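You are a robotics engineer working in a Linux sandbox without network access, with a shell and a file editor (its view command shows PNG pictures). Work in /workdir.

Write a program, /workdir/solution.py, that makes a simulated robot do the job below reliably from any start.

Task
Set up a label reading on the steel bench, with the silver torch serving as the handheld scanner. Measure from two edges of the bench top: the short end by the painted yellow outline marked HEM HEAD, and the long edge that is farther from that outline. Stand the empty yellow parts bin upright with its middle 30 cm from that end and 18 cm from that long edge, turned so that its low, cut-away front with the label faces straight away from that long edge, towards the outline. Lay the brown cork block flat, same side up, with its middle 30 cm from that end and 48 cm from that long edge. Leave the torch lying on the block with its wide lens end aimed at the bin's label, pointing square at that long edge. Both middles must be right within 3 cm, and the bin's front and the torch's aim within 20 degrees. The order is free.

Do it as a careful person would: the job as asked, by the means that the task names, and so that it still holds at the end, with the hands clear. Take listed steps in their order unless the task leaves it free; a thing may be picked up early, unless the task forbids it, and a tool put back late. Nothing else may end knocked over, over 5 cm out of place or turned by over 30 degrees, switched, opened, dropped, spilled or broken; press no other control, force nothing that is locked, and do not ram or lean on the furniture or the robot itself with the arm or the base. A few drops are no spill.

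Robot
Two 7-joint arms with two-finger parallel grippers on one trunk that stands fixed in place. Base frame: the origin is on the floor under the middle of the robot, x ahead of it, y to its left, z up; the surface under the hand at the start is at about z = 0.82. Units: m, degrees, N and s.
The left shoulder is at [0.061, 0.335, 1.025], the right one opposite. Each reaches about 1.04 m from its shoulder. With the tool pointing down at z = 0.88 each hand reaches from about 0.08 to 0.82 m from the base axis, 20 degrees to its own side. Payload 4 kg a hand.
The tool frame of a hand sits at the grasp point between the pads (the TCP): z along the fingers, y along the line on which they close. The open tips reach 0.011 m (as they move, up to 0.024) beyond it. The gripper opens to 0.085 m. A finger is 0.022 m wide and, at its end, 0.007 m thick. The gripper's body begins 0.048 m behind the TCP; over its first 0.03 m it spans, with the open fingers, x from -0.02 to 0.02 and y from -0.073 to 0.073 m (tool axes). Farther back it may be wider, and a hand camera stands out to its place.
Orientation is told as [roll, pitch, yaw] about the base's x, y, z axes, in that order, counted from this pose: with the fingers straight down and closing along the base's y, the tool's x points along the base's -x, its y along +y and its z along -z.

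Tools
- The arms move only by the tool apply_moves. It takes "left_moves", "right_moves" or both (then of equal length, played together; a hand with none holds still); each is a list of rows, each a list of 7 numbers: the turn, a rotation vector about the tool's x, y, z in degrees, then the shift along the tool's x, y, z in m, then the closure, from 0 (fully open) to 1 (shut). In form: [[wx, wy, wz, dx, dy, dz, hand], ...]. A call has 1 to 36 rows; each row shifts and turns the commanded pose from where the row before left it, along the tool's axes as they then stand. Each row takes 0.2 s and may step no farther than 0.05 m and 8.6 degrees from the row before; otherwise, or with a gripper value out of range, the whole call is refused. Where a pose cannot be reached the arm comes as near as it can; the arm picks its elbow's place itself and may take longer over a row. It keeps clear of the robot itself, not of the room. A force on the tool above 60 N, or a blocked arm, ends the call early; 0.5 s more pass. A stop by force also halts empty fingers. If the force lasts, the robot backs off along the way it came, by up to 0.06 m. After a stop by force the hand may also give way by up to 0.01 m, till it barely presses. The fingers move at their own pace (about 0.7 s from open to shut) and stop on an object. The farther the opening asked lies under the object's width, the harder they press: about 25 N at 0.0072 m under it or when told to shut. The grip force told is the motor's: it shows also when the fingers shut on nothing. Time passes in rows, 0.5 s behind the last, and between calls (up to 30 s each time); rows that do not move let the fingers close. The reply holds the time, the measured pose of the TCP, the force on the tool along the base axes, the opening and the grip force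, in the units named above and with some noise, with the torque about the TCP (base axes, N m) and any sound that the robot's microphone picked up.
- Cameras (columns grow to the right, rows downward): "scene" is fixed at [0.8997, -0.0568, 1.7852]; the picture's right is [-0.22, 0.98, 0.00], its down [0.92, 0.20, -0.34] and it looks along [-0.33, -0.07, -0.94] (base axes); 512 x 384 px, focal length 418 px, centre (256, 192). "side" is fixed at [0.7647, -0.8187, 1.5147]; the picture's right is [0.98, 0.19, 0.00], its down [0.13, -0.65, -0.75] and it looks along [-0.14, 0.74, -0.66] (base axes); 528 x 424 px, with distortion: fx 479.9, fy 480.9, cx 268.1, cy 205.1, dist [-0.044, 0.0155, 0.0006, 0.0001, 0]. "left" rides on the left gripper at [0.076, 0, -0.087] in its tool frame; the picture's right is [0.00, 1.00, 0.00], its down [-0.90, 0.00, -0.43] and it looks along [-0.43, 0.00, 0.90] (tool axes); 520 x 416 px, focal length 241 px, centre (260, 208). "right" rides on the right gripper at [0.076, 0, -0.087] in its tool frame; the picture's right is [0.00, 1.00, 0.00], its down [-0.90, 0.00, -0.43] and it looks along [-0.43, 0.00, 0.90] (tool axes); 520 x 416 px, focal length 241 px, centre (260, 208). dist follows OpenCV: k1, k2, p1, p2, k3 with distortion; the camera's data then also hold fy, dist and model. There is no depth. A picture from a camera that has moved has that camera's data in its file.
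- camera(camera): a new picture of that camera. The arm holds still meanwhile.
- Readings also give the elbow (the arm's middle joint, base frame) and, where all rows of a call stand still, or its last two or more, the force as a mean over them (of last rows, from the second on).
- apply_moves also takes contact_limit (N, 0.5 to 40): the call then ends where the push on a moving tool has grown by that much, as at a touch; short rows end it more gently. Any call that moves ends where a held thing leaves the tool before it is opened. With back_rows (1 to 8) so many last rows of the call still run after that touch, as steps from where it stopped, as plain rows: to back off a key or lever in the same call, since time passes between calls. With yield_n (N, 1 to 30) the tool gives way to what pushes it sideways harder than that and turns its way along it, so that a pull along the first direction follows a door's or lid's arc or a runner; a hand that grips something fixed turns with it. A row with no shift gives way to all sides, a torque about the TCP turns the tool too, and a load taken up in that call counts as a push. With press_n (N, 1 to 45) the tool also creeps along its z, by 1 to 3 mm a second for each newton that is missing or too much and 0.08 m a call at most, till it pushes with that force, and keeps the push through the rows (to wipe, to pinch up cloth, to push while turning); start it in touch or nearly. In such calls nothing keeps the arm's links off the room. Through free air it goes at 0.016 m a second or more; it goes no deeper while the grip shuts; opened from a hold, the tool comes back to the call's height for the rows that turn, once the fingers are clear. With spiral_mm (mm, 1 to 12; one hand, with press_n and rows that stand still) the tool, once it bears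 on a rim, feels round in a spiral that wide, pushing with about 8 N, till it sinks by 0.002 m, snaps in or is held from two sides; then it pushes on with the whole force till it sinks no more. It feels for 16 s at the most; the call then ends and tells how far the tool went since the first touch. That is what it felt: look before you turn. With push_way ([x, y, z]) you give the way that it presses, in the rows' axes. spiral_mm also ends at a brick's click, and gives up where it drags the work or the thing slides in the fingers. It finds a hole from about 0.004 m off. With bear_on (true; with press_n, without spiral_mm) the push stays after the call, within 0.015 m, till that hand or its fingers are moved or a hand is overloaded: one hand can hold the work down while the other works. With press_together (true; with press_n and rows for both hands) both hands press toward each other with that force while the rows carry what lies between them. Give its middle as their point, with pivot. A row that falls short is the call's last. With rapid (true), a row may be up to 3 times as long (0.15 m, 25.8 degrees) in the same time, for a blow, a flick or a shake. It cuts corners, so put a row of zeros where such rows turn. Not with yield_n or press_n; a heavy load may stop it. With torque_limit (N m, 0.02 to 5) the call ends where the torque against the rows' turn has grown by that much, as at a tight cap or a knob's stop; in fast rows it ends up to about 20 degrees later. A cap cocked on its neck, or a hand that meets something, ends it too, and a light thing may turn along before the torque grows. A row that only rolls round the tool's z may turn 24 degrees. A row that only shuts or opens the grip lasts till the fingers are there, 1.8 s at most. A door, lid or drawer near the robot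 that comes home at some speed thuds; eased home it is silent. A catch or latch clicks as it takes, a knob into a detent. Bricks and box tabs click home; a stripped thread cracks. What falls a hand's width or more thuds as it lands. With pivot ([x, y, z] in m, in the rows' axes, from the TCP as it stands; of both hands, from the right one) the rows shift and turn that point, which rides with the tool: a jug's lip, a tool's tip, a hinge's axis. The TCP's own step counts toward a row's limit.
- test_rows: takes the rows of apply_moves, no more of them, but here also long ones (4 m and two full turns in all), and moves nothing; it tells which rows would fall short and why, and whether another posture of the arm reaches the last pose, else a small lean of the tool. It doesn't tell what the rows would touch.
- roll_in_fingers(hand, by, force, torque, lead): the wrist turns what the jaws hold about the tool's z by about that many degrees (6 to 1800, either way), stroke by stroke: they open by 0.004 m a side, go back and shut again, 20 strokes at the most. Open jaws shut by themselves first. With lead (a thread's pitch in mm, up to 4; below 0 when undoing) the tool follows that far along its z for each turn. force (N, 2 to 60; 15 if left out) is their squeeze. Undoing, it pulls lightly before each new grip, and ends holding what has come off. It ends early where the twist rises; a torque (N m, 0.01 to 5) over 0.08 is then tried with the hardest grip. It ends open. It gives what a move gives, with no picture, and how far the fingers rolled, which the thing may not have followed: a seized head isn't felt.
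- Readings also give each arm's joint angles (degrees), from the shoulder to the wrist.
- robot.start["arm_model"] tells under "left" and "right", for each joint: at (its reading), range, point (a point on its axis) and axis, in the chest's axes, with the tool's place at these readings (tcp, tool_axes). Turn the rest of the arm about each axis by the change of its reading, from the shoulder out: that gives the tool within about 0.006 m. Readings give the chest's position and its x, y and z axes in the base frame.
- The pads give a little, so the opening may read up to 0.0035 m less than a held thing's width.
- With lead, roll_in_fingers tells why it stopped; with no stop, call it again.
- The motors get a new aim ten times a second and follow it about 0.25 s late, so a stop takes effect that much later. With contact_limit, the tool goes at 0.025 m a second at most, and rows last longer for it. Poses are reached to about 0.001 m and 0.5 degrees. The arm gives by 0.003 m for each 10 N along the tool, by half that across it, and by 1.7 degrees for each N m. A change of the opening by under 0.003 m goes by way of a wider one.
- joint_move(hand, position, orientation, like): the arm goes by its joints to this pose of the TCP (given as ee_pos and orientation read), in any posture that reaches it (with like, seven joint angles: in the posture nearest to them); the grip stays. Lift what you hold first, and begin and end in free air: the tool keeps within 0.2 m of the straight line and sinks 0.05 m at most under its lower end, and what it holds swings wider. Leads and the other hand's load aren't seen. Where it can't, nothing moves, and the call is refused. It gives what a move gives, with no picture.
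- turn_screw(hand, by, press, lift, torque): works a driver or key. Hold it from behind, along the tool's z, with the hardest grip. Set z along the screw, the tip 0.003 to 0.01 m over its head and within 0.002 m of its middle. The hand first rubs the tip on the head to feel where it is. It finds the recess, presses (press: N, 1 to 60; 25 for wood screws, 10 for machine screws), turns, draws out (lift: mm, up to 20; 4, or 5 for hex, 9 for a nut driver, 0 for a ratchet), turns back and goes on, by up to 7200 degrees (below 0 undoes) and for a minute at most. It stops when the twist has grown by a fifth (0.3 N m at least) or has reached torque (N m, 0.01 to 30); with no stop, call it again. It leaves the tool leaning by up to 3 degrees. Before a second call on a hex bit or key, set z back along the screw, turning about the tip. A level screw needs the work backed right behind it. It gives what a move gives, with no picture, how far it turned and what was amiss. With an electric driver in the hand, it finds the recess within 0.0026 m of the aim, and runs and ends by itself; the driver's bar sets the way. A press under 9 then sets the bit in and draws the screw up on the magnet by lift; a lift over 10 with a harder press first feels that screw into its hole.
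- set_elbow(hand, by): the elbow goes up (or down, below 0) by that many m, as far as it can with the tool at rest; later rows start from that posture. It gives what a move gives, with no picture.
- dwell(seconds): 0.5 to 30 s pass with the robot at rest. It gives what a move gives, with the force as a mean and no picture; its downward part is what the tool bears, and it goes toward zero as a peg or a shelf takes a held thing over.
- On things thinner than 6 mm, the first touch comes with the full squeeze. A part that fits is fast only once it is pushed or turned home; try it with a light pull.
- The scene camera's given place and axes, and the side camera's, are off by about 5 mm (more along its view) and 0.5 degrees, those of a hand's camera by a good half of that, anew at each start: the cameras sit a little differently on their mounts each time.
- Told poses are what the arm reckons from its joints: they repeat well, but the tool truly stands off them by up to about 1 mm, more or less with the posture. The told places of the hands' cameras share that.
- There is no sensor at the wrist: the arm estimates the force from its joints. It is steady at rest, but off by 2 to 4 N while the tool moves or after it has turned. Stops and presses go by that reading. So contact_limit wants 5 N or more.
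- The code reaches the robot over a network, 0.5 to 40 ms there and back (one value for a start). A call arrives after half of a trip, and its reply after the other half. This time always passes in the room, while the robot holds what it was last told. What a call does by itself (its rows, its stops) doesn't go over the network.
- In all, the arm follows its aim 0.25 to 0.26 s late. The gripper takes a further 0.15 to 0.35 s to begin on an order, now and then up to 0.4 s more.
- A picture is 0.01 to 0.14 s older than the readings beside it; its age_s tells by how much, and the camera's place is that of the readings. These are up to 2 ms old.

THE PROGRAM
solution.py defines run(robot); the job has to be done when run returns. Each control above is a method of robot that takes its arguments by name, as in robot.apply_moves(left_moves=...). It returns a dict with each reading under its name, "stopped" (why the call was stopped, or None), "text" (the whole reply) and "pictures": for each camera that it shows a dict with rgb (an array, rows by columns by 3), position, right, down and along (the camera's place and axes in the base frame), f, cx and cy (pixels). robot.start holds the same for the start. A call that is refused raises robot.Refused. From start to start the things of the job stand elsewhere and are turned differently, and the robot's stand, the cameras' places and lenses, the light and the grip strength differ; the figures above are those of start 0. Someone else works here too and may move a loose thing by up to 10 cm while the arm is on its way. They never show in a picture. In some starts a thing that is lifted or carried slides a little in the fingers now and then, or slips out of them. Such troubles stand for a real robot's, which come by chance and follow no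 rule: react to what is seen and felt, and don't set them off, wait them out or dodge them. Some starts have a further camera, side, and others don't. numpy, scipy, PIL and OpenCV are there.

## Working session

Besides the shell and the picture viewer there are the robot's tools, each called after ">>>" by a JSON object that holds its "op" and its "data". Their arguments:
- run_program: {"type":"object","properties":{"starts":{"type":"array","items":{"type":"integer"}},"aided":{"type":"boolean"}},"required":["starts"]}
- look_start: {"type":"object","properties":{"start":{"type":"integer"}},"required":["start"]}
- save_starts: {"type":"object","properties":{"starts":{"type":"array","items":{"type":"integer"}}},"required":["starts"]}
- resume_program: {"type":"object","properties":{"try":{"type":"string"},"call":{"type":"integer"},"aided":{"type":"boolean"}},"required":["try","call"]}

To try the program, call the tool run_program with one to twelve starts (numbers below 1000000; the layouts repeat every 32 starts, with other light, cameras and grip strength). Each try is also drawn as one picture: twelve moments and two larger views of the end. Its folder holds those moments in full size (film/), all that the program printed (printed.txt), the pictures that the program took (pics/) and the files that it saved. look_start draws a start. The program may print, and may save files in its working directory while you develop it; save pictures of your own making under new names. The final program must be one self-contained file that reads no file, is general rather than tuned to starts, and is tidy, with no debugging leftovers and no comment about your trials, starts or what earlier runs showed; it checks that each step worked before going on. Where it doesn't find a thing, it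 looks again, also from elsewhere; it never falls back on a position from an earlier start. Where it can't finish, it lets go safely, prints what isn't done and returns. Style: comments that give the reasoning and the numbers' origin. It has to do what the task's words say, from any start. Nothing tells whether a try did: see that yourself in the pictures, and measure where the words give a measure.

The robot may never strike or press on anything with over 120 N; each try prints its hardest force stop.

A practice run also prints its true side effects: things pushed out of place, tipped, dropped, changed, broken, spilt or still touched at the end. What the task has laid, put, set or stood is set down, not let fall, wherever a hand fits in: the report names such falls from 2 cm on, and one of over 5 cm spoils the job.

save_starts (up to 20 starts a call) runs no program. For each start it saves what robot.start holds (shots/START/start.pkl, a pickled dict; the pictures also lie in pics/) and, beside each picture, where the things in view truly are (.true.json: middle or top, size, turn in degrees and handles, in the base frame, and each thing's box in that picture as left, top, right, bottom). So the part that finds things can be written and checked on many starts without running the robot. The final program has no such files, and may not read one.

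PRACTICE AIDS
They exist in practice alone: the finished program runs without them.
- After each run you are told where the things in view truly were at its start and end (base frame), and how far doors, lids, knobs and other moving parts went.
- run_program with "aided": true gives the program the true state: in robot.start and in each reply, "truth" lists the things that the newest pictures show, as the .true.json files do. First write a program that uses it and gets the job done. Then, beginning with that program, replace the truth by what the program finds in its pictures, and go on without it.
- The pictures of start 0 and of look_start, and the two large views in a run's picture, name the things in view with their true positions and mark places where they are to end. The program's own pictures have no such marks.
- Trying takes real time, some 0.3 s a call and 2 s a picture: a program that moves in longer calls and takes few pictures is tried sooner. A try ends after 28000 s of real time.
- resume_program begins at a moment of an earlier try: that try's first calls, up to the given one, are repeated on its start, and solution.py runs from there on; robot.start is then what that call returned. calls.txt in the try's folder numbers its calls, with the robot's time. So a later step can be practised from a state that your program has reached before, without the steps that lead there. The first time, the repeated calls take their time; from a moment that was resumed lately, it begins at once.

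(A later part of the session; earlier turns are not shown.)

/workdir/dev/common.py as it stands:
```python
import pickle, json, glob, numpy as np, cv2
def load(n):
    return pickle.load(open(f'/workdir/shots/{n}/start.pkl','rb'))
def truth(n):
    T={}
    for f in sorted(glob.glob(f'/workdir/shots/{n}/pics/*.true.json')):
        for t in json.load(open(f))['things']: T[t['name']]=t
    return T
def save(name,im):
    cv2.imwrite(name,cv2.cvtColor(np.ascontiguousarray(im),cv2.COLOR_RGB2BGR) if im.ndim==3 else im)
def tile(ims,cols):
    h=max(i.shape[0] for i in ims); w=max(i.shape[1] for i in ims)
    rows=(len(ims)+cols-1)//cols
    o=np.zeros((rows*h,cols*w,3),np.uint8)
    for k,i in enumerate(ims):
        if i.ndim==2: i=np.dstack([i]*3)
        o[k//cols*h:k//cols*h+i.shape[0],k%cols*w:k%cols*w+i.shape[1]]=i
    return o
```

View /workdir/dev/scene0.png

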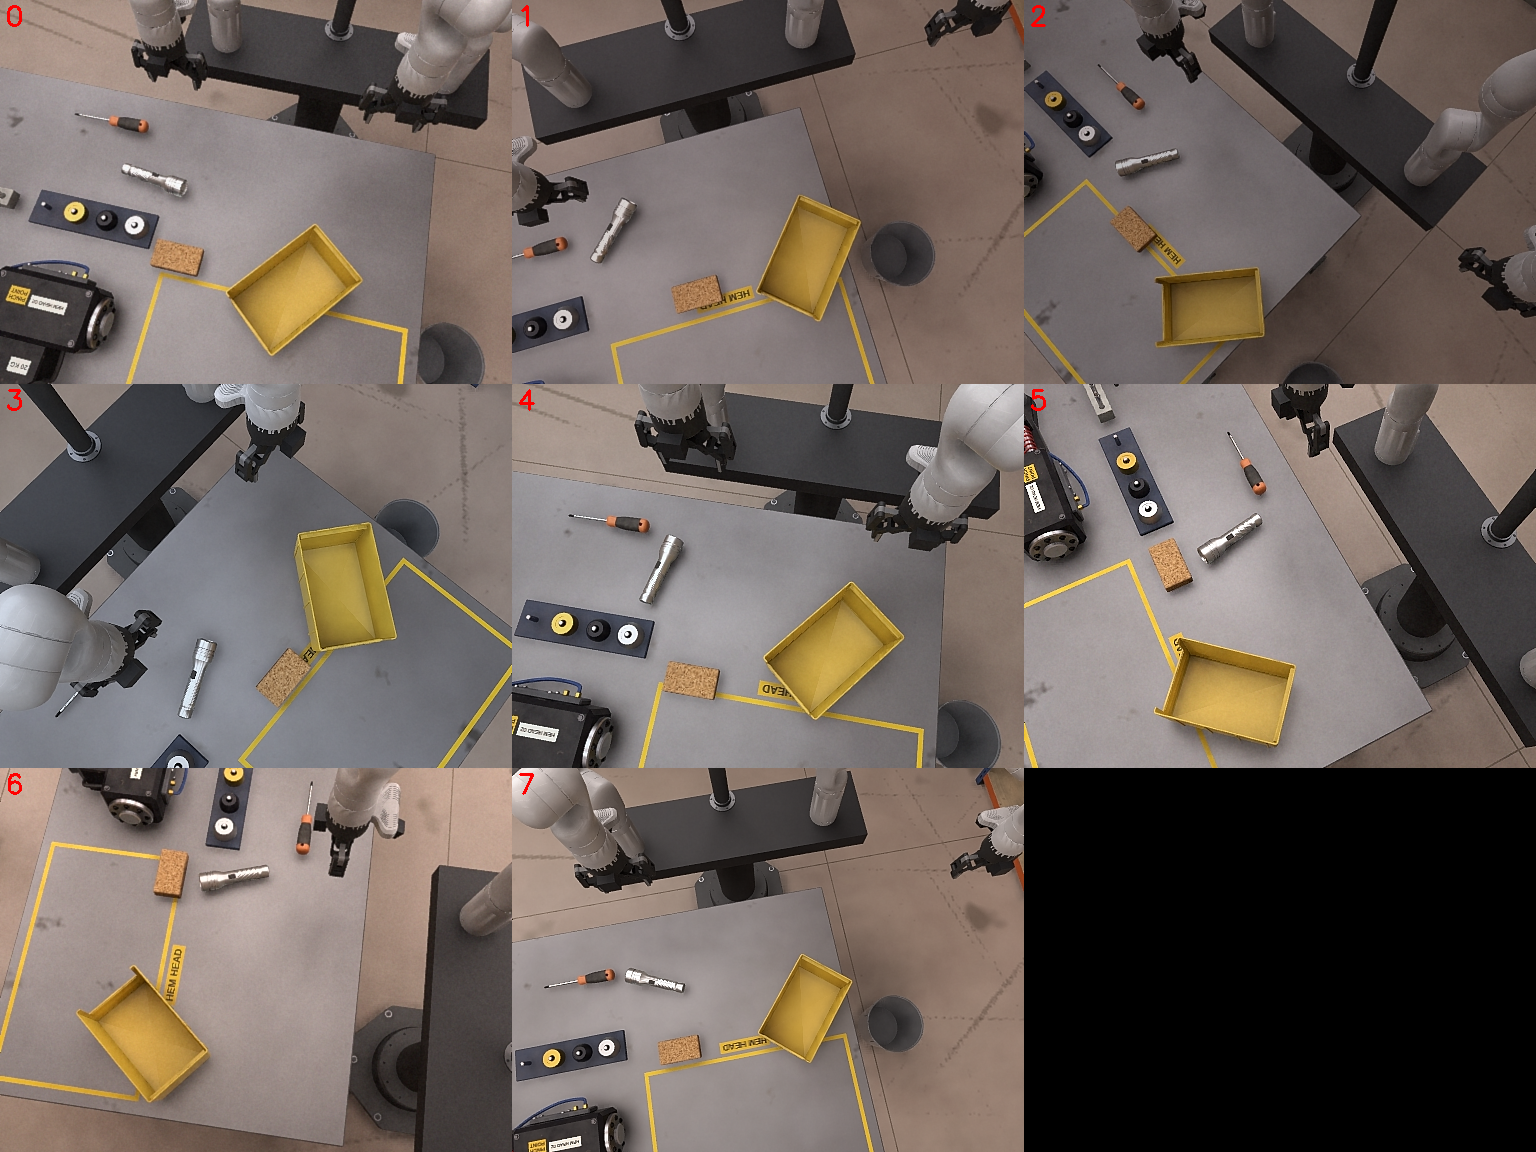

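View /workdir/dev/scene8.png

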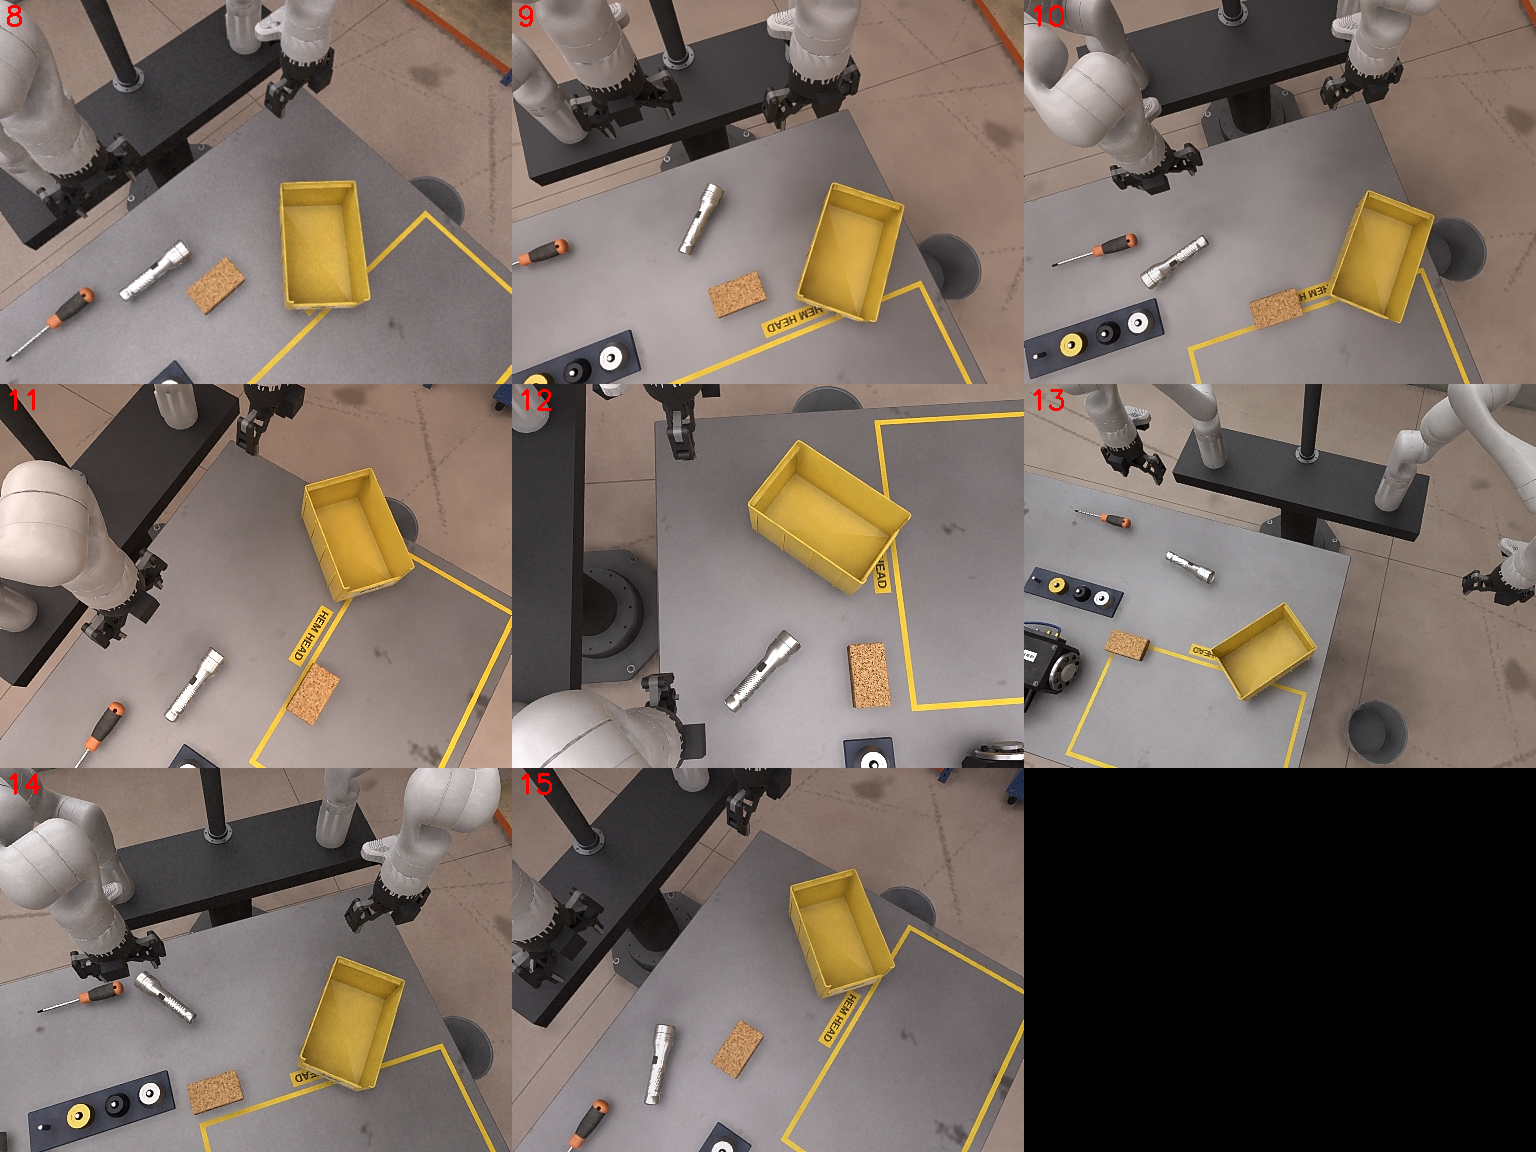

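View /workdir/dev/scene16.png

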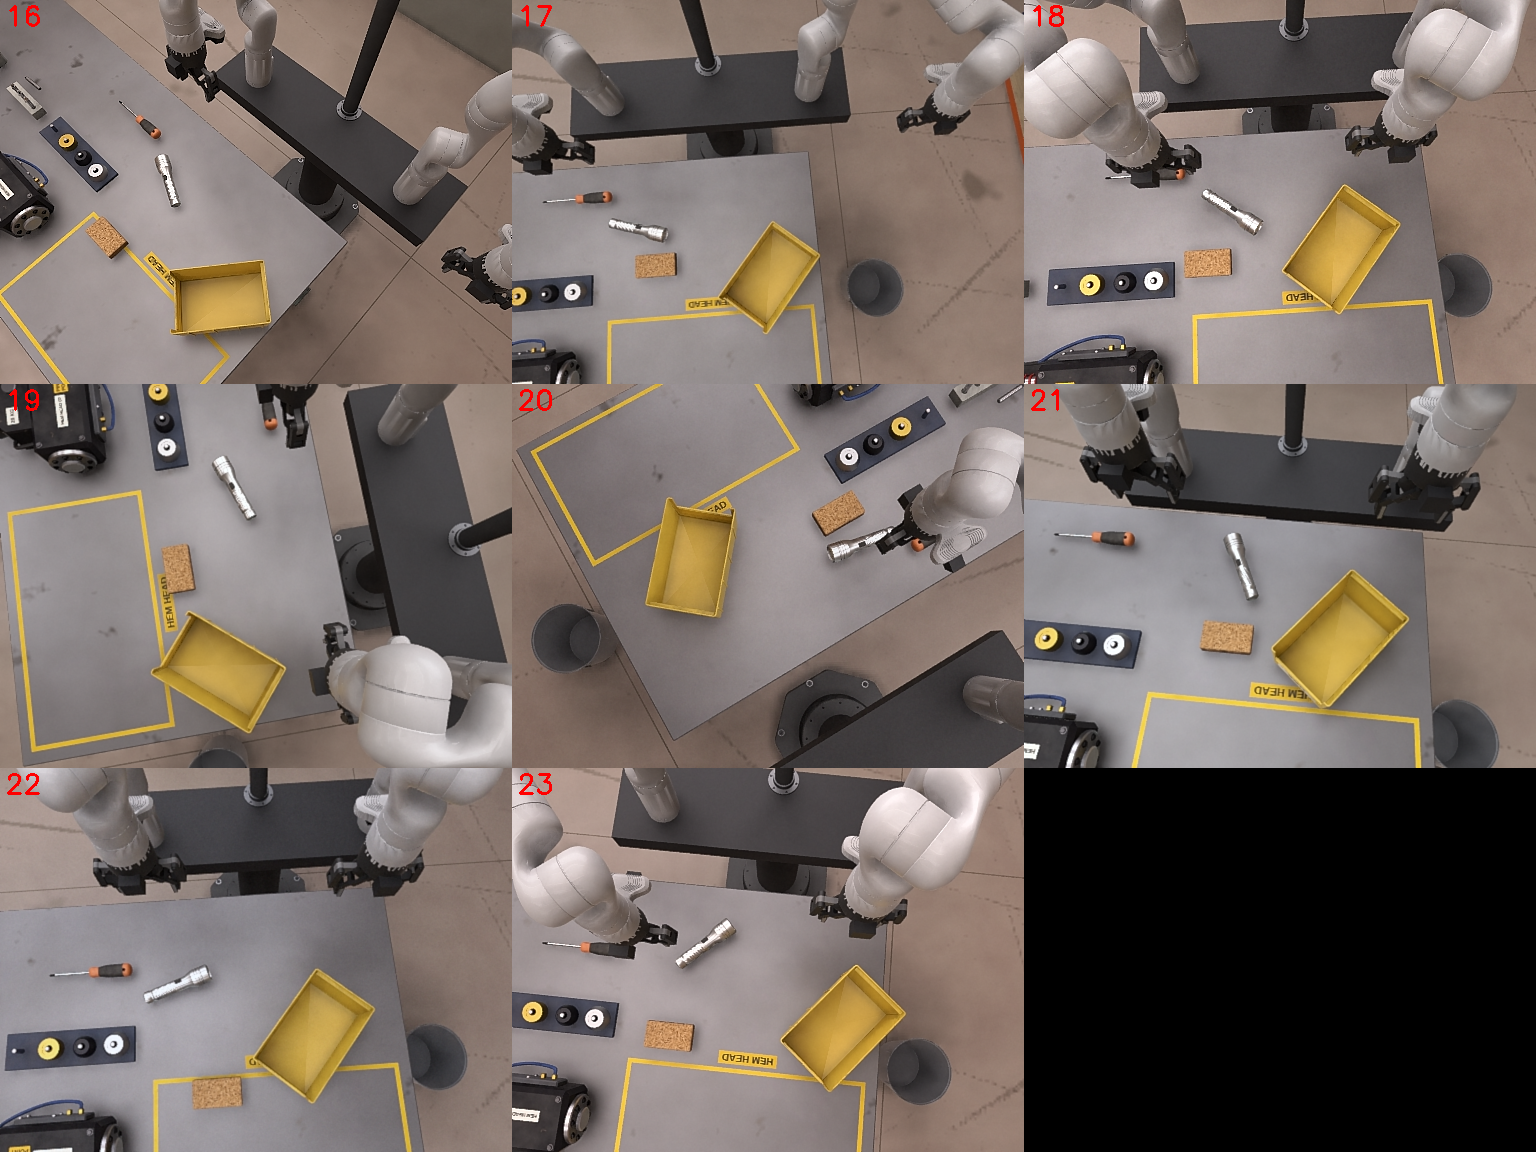

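View /workdir/dev/scene24.png

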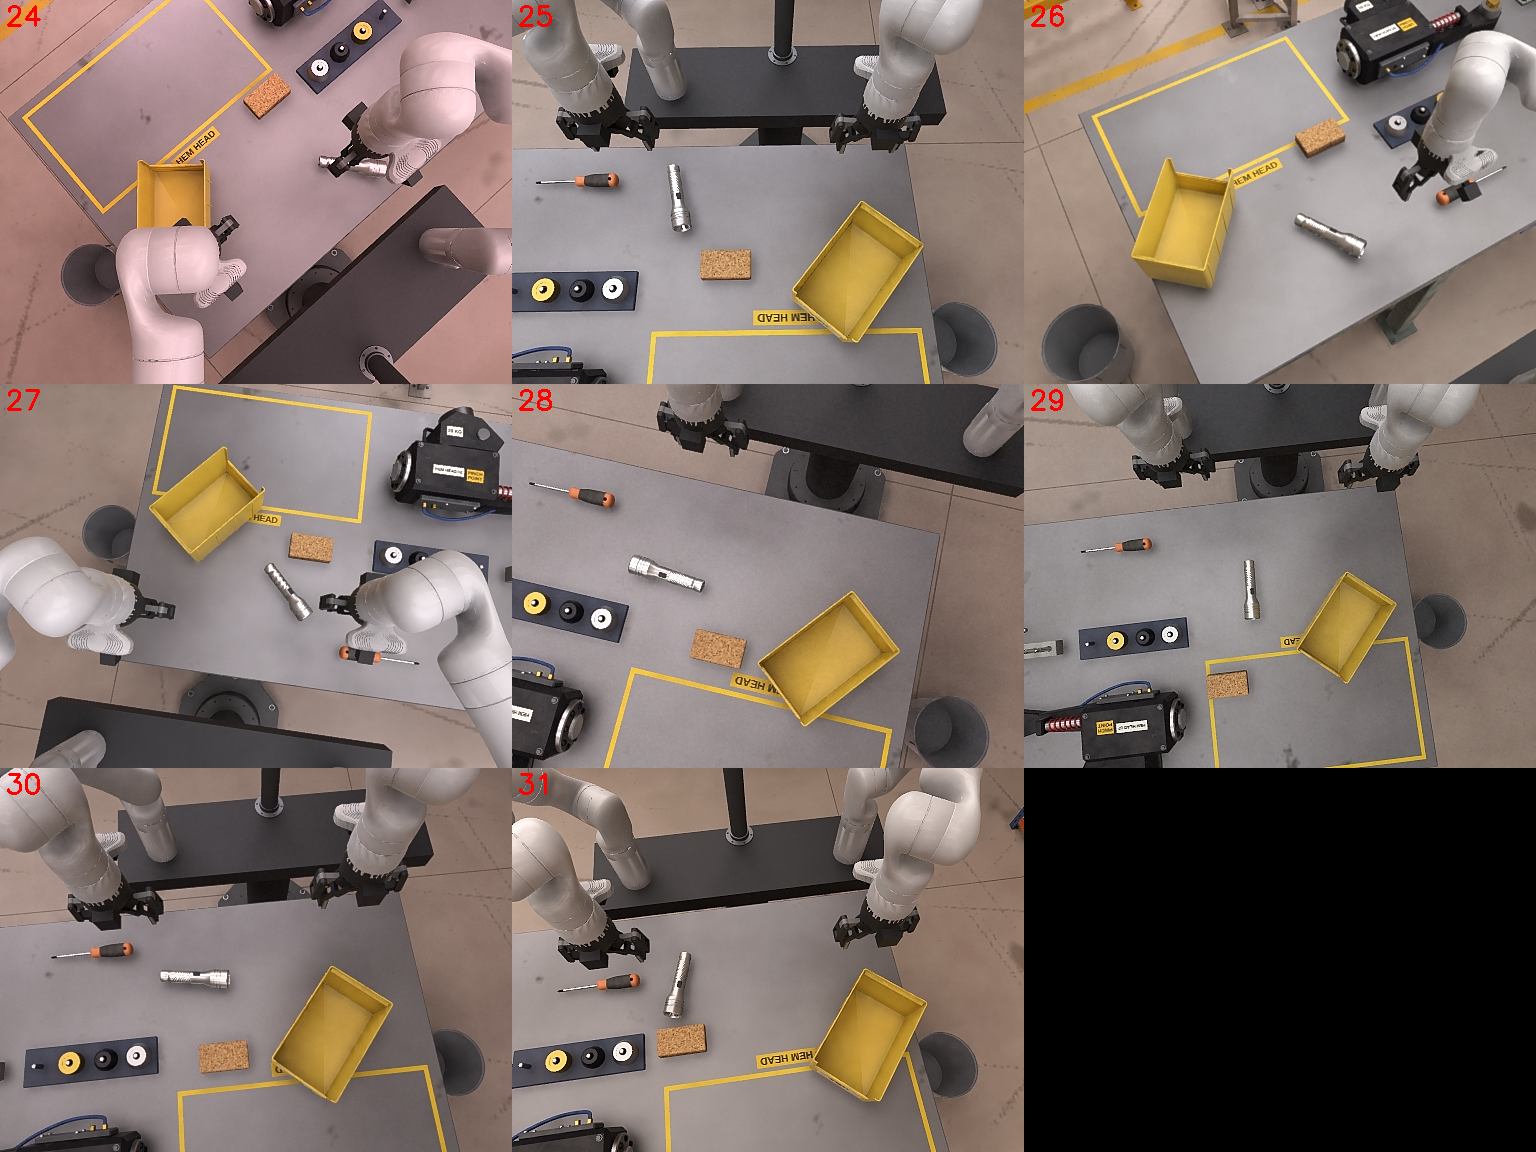

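```bash
cd /workdir/dev; python3 -c "
from common import *
ims=[]
for n in (3,24,12):
    for c in ('left','right','side'):
        im=load(n)['pictures'][c]['rgb'].copy(); cv2.putText(im,str(n),(5,25),0,0.9,(255,0,0),2); ims.append(im)
save('hand.png',tile(ims,3))
ims=[]
for n,c in ((0,'side'),(5,'side'),(6,'side'),(12,'side'),(26,'scene'),(12,'scene'),(9,'side'),(11,'side'),(15,'side')):
    b=[t for t in json.load(open(f'/workdir/shots/{n}/pics/000_{c}.true.json'))['things'] if t['name']=='parts bin'][0]['box']
    im=load(n)['pictures'][c]['rgb'][max(0,b[1]-10):b[3]+10,max(0,b[0]-10):b[2]+10]
    s=480/max(im.shape); ims.append(cv2.resize(im,None,fx=s,fy=s,interpolation=cv2.INTER_CUBIC))
save('bins.png',tile(ims,3))
ims=[]
for n,c in ((0,'side'),(5,'side'),(6,'side'),(12,'side'),(26,'scene'),(12,'scene'),(25,'right'),(14,'right'),(31,'right')):
    b=[t for t in json.load(open(f'/workdir/shots/{n}/pics/000_{c}.true.json'))['things'] if t['name']=='torch'][0]['box']
    im=load(n)['pictures'][c]['rgb'][max(0,b[1]-10):b[3]+10,max(0,b[0]-10):b[2]+10]
    s=480/max(im.shape); ims.append(cv2.resize(im,None,fx=s,fy=s,interpolation=cv2.INTER_CUBIC))
save('torches.png',tile(ims,3))
for n in range(32):
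    s=load(n); print(n,[(c,p['rgb'].shape[:2],p['f'],'dist' in p) for c,p in s['pictures'].items()], s['pictures']['side']['position'], s['left_joint angles'], s['right_joint angles'])
"
```

```text
0 [('scene', (384, 512), 417.6, False), ('right', (416, 520), 241.2, False), ('left', (416, 520), 241.2, False), ('side', (424, 528), 479.9, True)] [ 0.7647 -0.8187  1.5147] [8.5, 20.2, -29.7, 79.7, 10.0, 82.7, 142.1] [121.3, -38.0, 82.2, 96.9, 37.7, 89.5, 138.4]
1 [('scene', (384, 512), 444.9, False), ('right', (416, 520), 241.2, False), ('left', (416, 520), 241.2, False), ('side', (424, 528), 464.0, True)] [ 1.0353 -0.3954  1.6237] [-22.5, 4.7, 15.7, 91.3, -1.2, 84.2, -141.7] [-43.4, 31.5, -82.4, 82.8, 31.2, 92.2, 143.5]
2 [('scene', (384, 512), 426.0, False), ('right', (416, 520), 241.2, False), ('left', (416, 520), 241.2, False), ('side', (424, 528), 418.8, True)] [ 1.0125 -0.2541  1.6962] [-34.2, 4.6, 7.4, 91.8, -0.6, 83.4, -138.3] [-26.6, 19.8, -67.6, 81.7, 18.2, 90.5, 140.4]
3 [('scene', (384, 512), 420.5, False), ('right', (416, 520), 241.2, False), ('left', (416, 520), 241.2, False), ('side', (424, 528), 481.6, True)] [ 0.9588 -0.5196  1.4155] [-9.1, 20.1, -48.6, 84.1, 15.1, 82.5, 140.3] [-18.4, 22.3, -44.1, 80.8, 15.4, 83.0, 154.6]
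4 [('scene', (384, 512), 412.4, False), ('right', (416, 520), 241.2, False), ('left', (416, 520), 241.2, False), ('side', (424, 528), 553.7, True)] [ 1.0277 -0.7149  1.808 ] [4.8, 19.8, -33.7, 79.4, 10.9, 83.9, 142.0] [-47.2, 20.1, -87.2, 82.5, 20.3, 95.9, 142.3]
5 [('scene', (384, 512), 527.5, False), ('right', (416, 520), 241.2, False), ('left', (416, 520), 241.2, False), ('side', (424, 528), 410.3, True)] [1.3368 0.1707 1.5552] [-15.1, 23.8, 32.3, 70.7, -12.5, 88.9, -134.6] [-28.7, 10.6, -55.3, 82.1, 8.6, 91.7, 154.1]
6 [('scene', (384, 512), 522.2, False), ('right', (416, 520), 241.2, False), ('left', (416, 520), 241.2, False), ('side', (424, 528), 382.5, True)] [ 1.0668 -0.5918  1.5285] [-14.9, 23.2, 27.7, 69.1, -10.5, 90.1, -139.4] [-41.7, 30.1, -79.2, 82.5, 29.6, 91.1, 144.8]
7 [('scene', (384, 512), 382.4, False), ('right', (416, 520), 241.2, False), ('left', (416, 520), 241.2, False), ('side', (424, 528), 553.7, True)] [1.1503 0.6745 2.0049] [-17.1, 24.6, 24.3, 81.3, -10.2, 76.3, -138.0] [-45.3, 20.4, -85.9, 82.8, 20.5, 95.3, 141.7]
8 [('scene', (384, 512), 432.5, False), ('right', (416, 520), 241.2, False), ('left', (416, 520), 241.2, False), ('side', (424, 528), 553.7, True)] [ 1.4615 -0.0642  1.6117] [5.1, 18.9, -30.2, 85.1, 9.4, 78.5, 144.1] [-45.6, 22.6, -87.6, 87.2, 22.7, 91.6, 138.7]
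9 [('scene', (384, 512), 403.9, False), ('right', (416, 520), 241.2, False), ('left', (416, 520), 241.2, False), ('side', (424, 528), 485.1, True)] [ 0.421  -0.5568  1.3886] [8.2, 15.6, -24.4, 74.0, 6.4, 91.7, 148.4] [34.4, 8.6, -2.8, 78.5, 0.5, 92.9, 142.9]
10 [('scene', (384, 512), 407.4, False), ('right', (416, 520), 241.2, False), ('left', (416, 520), 241.2, False), ('side', (424, 528), 553.7, True)] [ 1.4309 -0.526   1.64  ] [5.4, 18.6, -30.0, 83.7, 9.4, 80.1, 144.2] [-29.8, 29.5, -66.5, 81.7, 26.8, 86.0, 144.3]
11 [('scene', (384, 512), 440.7, False), ('right', (416, 520), 241.2, False), ('left', (416, 520), 241.2, False), ('side', (424, 528), 553.7, True)] [ 1.3519 -0.2471  1.728 ] [-7.4, 13.4, -38.0, 81.1, 8.2, 88.2, 150.0] [-18.6, 17.8, -56.1, 82.2, 14.7, 87.7, 143.1]
12 [('scene', (384, 512), 507.7, False), ('right', (416, 520), 241.2, False), ('left', (416, 520), 241.2, False), ('side', (424, 528), 473.4, True)] [1.0291 0.0915 1.5861] [22.3, 23.3, -18.1, 67.1, 7.1, 90.7, 141.0] [116.2, -36.3, 76.7, 91.8, 35.4, 96.3, 141.8]
13 [('scene', (384, 512), 390.1, False), ('right', (416, 520), 241.2, False), ('left', (416, 520), 241.2, False), ('side', (424, 528), 467.2, True)] [ 0.6965 -0.7591  1.4975] [-12.3, 25.3, 30.8, 81.4, -13.0, 76.8, -136.3] [122.1, -33.2, 81.1, 84.4, 33.3, 99.6, 143.5]
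14 [('scene', (384, 512), 397.6, False), ('right', (416, 520), 241.2, False), ('left', (416, 520), 241.2, False), ('side', (424, 528), 553.7, True)] [0.9128 0.8221 1.6214] [-12.8, 29.2, -49.0, 77.2, 21.8, 83.2, 144.9] [-35.3, 25.7, -64.5, 86.6, 23.4, 82.3, 149.9]
15 [('scene', (384, 512), 425.8, False), ('right', (416, 520), 241.2, False), ('left', (416, 520), 241.2, False), ('side', (424, 528), 462.7, True)] [ 0.7802 -0.786   1.3869] [17.4, 20.2, -20.2, 68.4, 6.9, 92.4, 143.9] [113.8, -26.3, 69.2, 89.9, 24.8, 99.0, 137.6]
16 [('scene', (384, 512), 391.9, False), ('right', (416, 520), 241.2, False), ('left', (416, 520), 241.2, False), ('side', (424, 528), 412.5, True)] [1.3525 0.3688 1.4615] [-22.6, 5.7, 17.0, 98.8, -1.7, 75.7, -140.1] [-9.9, 13.0, -40.7, 76.9, 8.5, 93.1, 150.4]
17 [('scene', (384, 512), 370.4, False), ('right', (416, 520), 241.2, False), ('left', (416, 520), 241.2, False), ('side', (424, 528), 513.8, True)] [ 1.0198 -0.3913  1.5459] [-27.6, 5.6, 11.9, 99.2, -1.1, 75.1, -140.0] [-50.7, 23.8, -94.5, 85.4, 23.8, 96.0, 138.4]
18 [('scene', (384, 512), 378.4, False), ('right', (416, 520), 241.2, False), ('left', (416, 520), 241.2, False), ('side', (424, 528), 553.7, True)] [1.0231 0.3542 1.3882] [12.4, 19.6, -24.3, 77.7, 7.9, 84.4, 143.8] [-41.1, 34.6, -85.5, 81.8, 34.6, 94.1, 139.4]
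19 [('scene', (384, 512), 404.2, False), ('right', (416, 520), 241.2, False), ('left', (416, 520), 241.2, False), ('side', (424, 528), 446.1, True)] [ 0.7847 -0.4259  1.5882] [-0.4, 8.0, -21.7, 86.7, 2.9, 85.8, 158.8] [-30.8, 16.2, -66.4, 81.5, 14.8, 91.7, 145.7]
20 [('scene', (384, 512), 474.6, False), ('right', (416, 520), 241.2, False), ('left', (416, 520), 241.2, False), ('side', (424, 528), 551.8, True)] [ 1.1179 -0.4699  1.4455] [-19.0, 23.9, 26.0, 78.3, -10.4, 80.0, -135.1] [-36.6, 34.9, -81.3, 81.9, 34.4, 91.6, 138.3]
21 [('scene', (384, 512), 389.0, False), ('right', (416, 520), 241.2, False), ('left', (416, 520), 241.2, False), ('side', (424, 528), 553.7, True)] [ 0.5274 -0.7926  1.7303] [-2.1, 8.9, -25.5, 79.4, 3.8, 92.5, 157.0] [-39.0, 21.0, -80.7, 83.8, 20.8, 92.5, 140.0]
22 [('scene', (384, 512), 393.9, False), ('right', (416, 520), 241.2, False), ('left', (416, 520), 241.2, False), ('side', (424, 528), 553.7, True)] [ 0.8756 -0.8423  1.7705] [7.9, 15.3, -24.0, 75.6, 6.1, 90.4, 148.9] [-43.3, 26.4, -90.2, 88.3, 26.4, 91.6, 133.8]
23 [('scene', (384, 512), 412.0, False), ('right', (416, 520), 241.2, False), ('left', (416, 520), 241.2, False), ('side', (424, 528), 522.6, True)] [1.1976 0.2723 1.3913] [5.5, 16.7, -29.4, 71.6, 8.1, 93.8, 146.6] [-26.2, 32.4, -66.3, 82.0, 29.6, 84.5, 140.4]
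24 [('scene', (384, 512), 388.0, False), ('right', (416, 520), 241.2, False), ('left', (416, 520), 241.2, False), ('side', (424, 528), 553.7, True)] [0.852  0.5002 1.9408] [14.3, 21.8, -25.1, 76.9, 9.1, 83.3, 141.2] [-41.8, 27.1, -89.5, 88.9, 27.1, 90.8, 132.6]
25 [('scene', (384, 512), 396.5, False), ('right', (416, 520), 241.2, False), ('left', (416, 520), 241.2, False), ('side', (424, 528), 553.7, True)] [-0.0993 -0.4836  1.8108] [4.9, 19.4, -31.8, 83.2, 10.2, 80.2, 143.0] [-44.3, 29.1, -81.1, 81.1, 29.2, 93.3, 146.3]
26 [('scene', (384, 512), 527.5, False), ('right', (416, 520), 241.2, False), ('left', (416, 520), 241.2, False), ('side', (424, 528), 539.9, True)] [0.7871 0.8517 1.6482] [-21.5, 23.1, 21.6, 75.5, -8.3, 83.0, -137.5] [-38.9, 32.9, -78.2, 86.1, 32.2, 86.9, 141.0]
27 [('scene', (384, 512), 361.2, False), ('right', (416, 520), 241.2, False), ('left', (416, 520), 241.2, False), ('side', (424, 528), 409.7, True)] [ 1.0042 -0.0169  1.6177] [-9.8, 18.9, -47.4, 85.2, 13.9, 82.0, 142.0] [-24.9, 28.0, -58.1, 83.7, 23.8, 81.3, 146.3]
28 [('scene', (384, 512), 506.2, False), ('right', (416, 520), 241.2, False), ('left', (416, 520), 241.2, False), ('side', (424, 528), 478.0, True)] [ 1.2391 -0.3148  1.5495] [-12.9, 24.0, 32.4, 74.8, -12.7, 84.7, -135.8] [124.9, -30.6, 74.3, 93.0, 29.6, 95.3, 129.9]
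29 [('scene', (384, 512), 368.4, False), ('right', (416, 520), 241.2, False), ('left', (416, 520), 241.2, False), ('side', (424, 528), 464.1, True)] [ 1.3256 -0.1791  1.4441] [3.6, 17.8, -33.4, 74.0, 9.7, 90.9, 144.6] [-48.0, 21.0, -88.3, 85.2, 21.1, 93.7, 141.2]
30 [('scene', (384, 512), 384.1, False), ('right', (416, 520), 241.2, False), ('left', (416, 520), 241.2, False), ('side', (424, 528), 553.7, True)] [ 1.1472 -0.7052  1.6795] [22.6, 23.2, -17.8, 64.4, 7.0, 93.3, 141.4] [121.7, -36.2, 81.5, 92.0, 35.8, 93.2, 140.1]
31 [('scene', (384, 512), 383.2, False), ('right', (416, 520), 241.2, False), ('left', (416, 520), 241.2, False), ('side', (424, 528), 553.7, True)] [1.0239 0.5148 1.8959] [-14.0, 26.8, -46.4, 78.4, 19.2, 82.9, 148.4] [-38.5, 32.4, -75.6, 88.1, 31.5, 84.0, 141.6]
```

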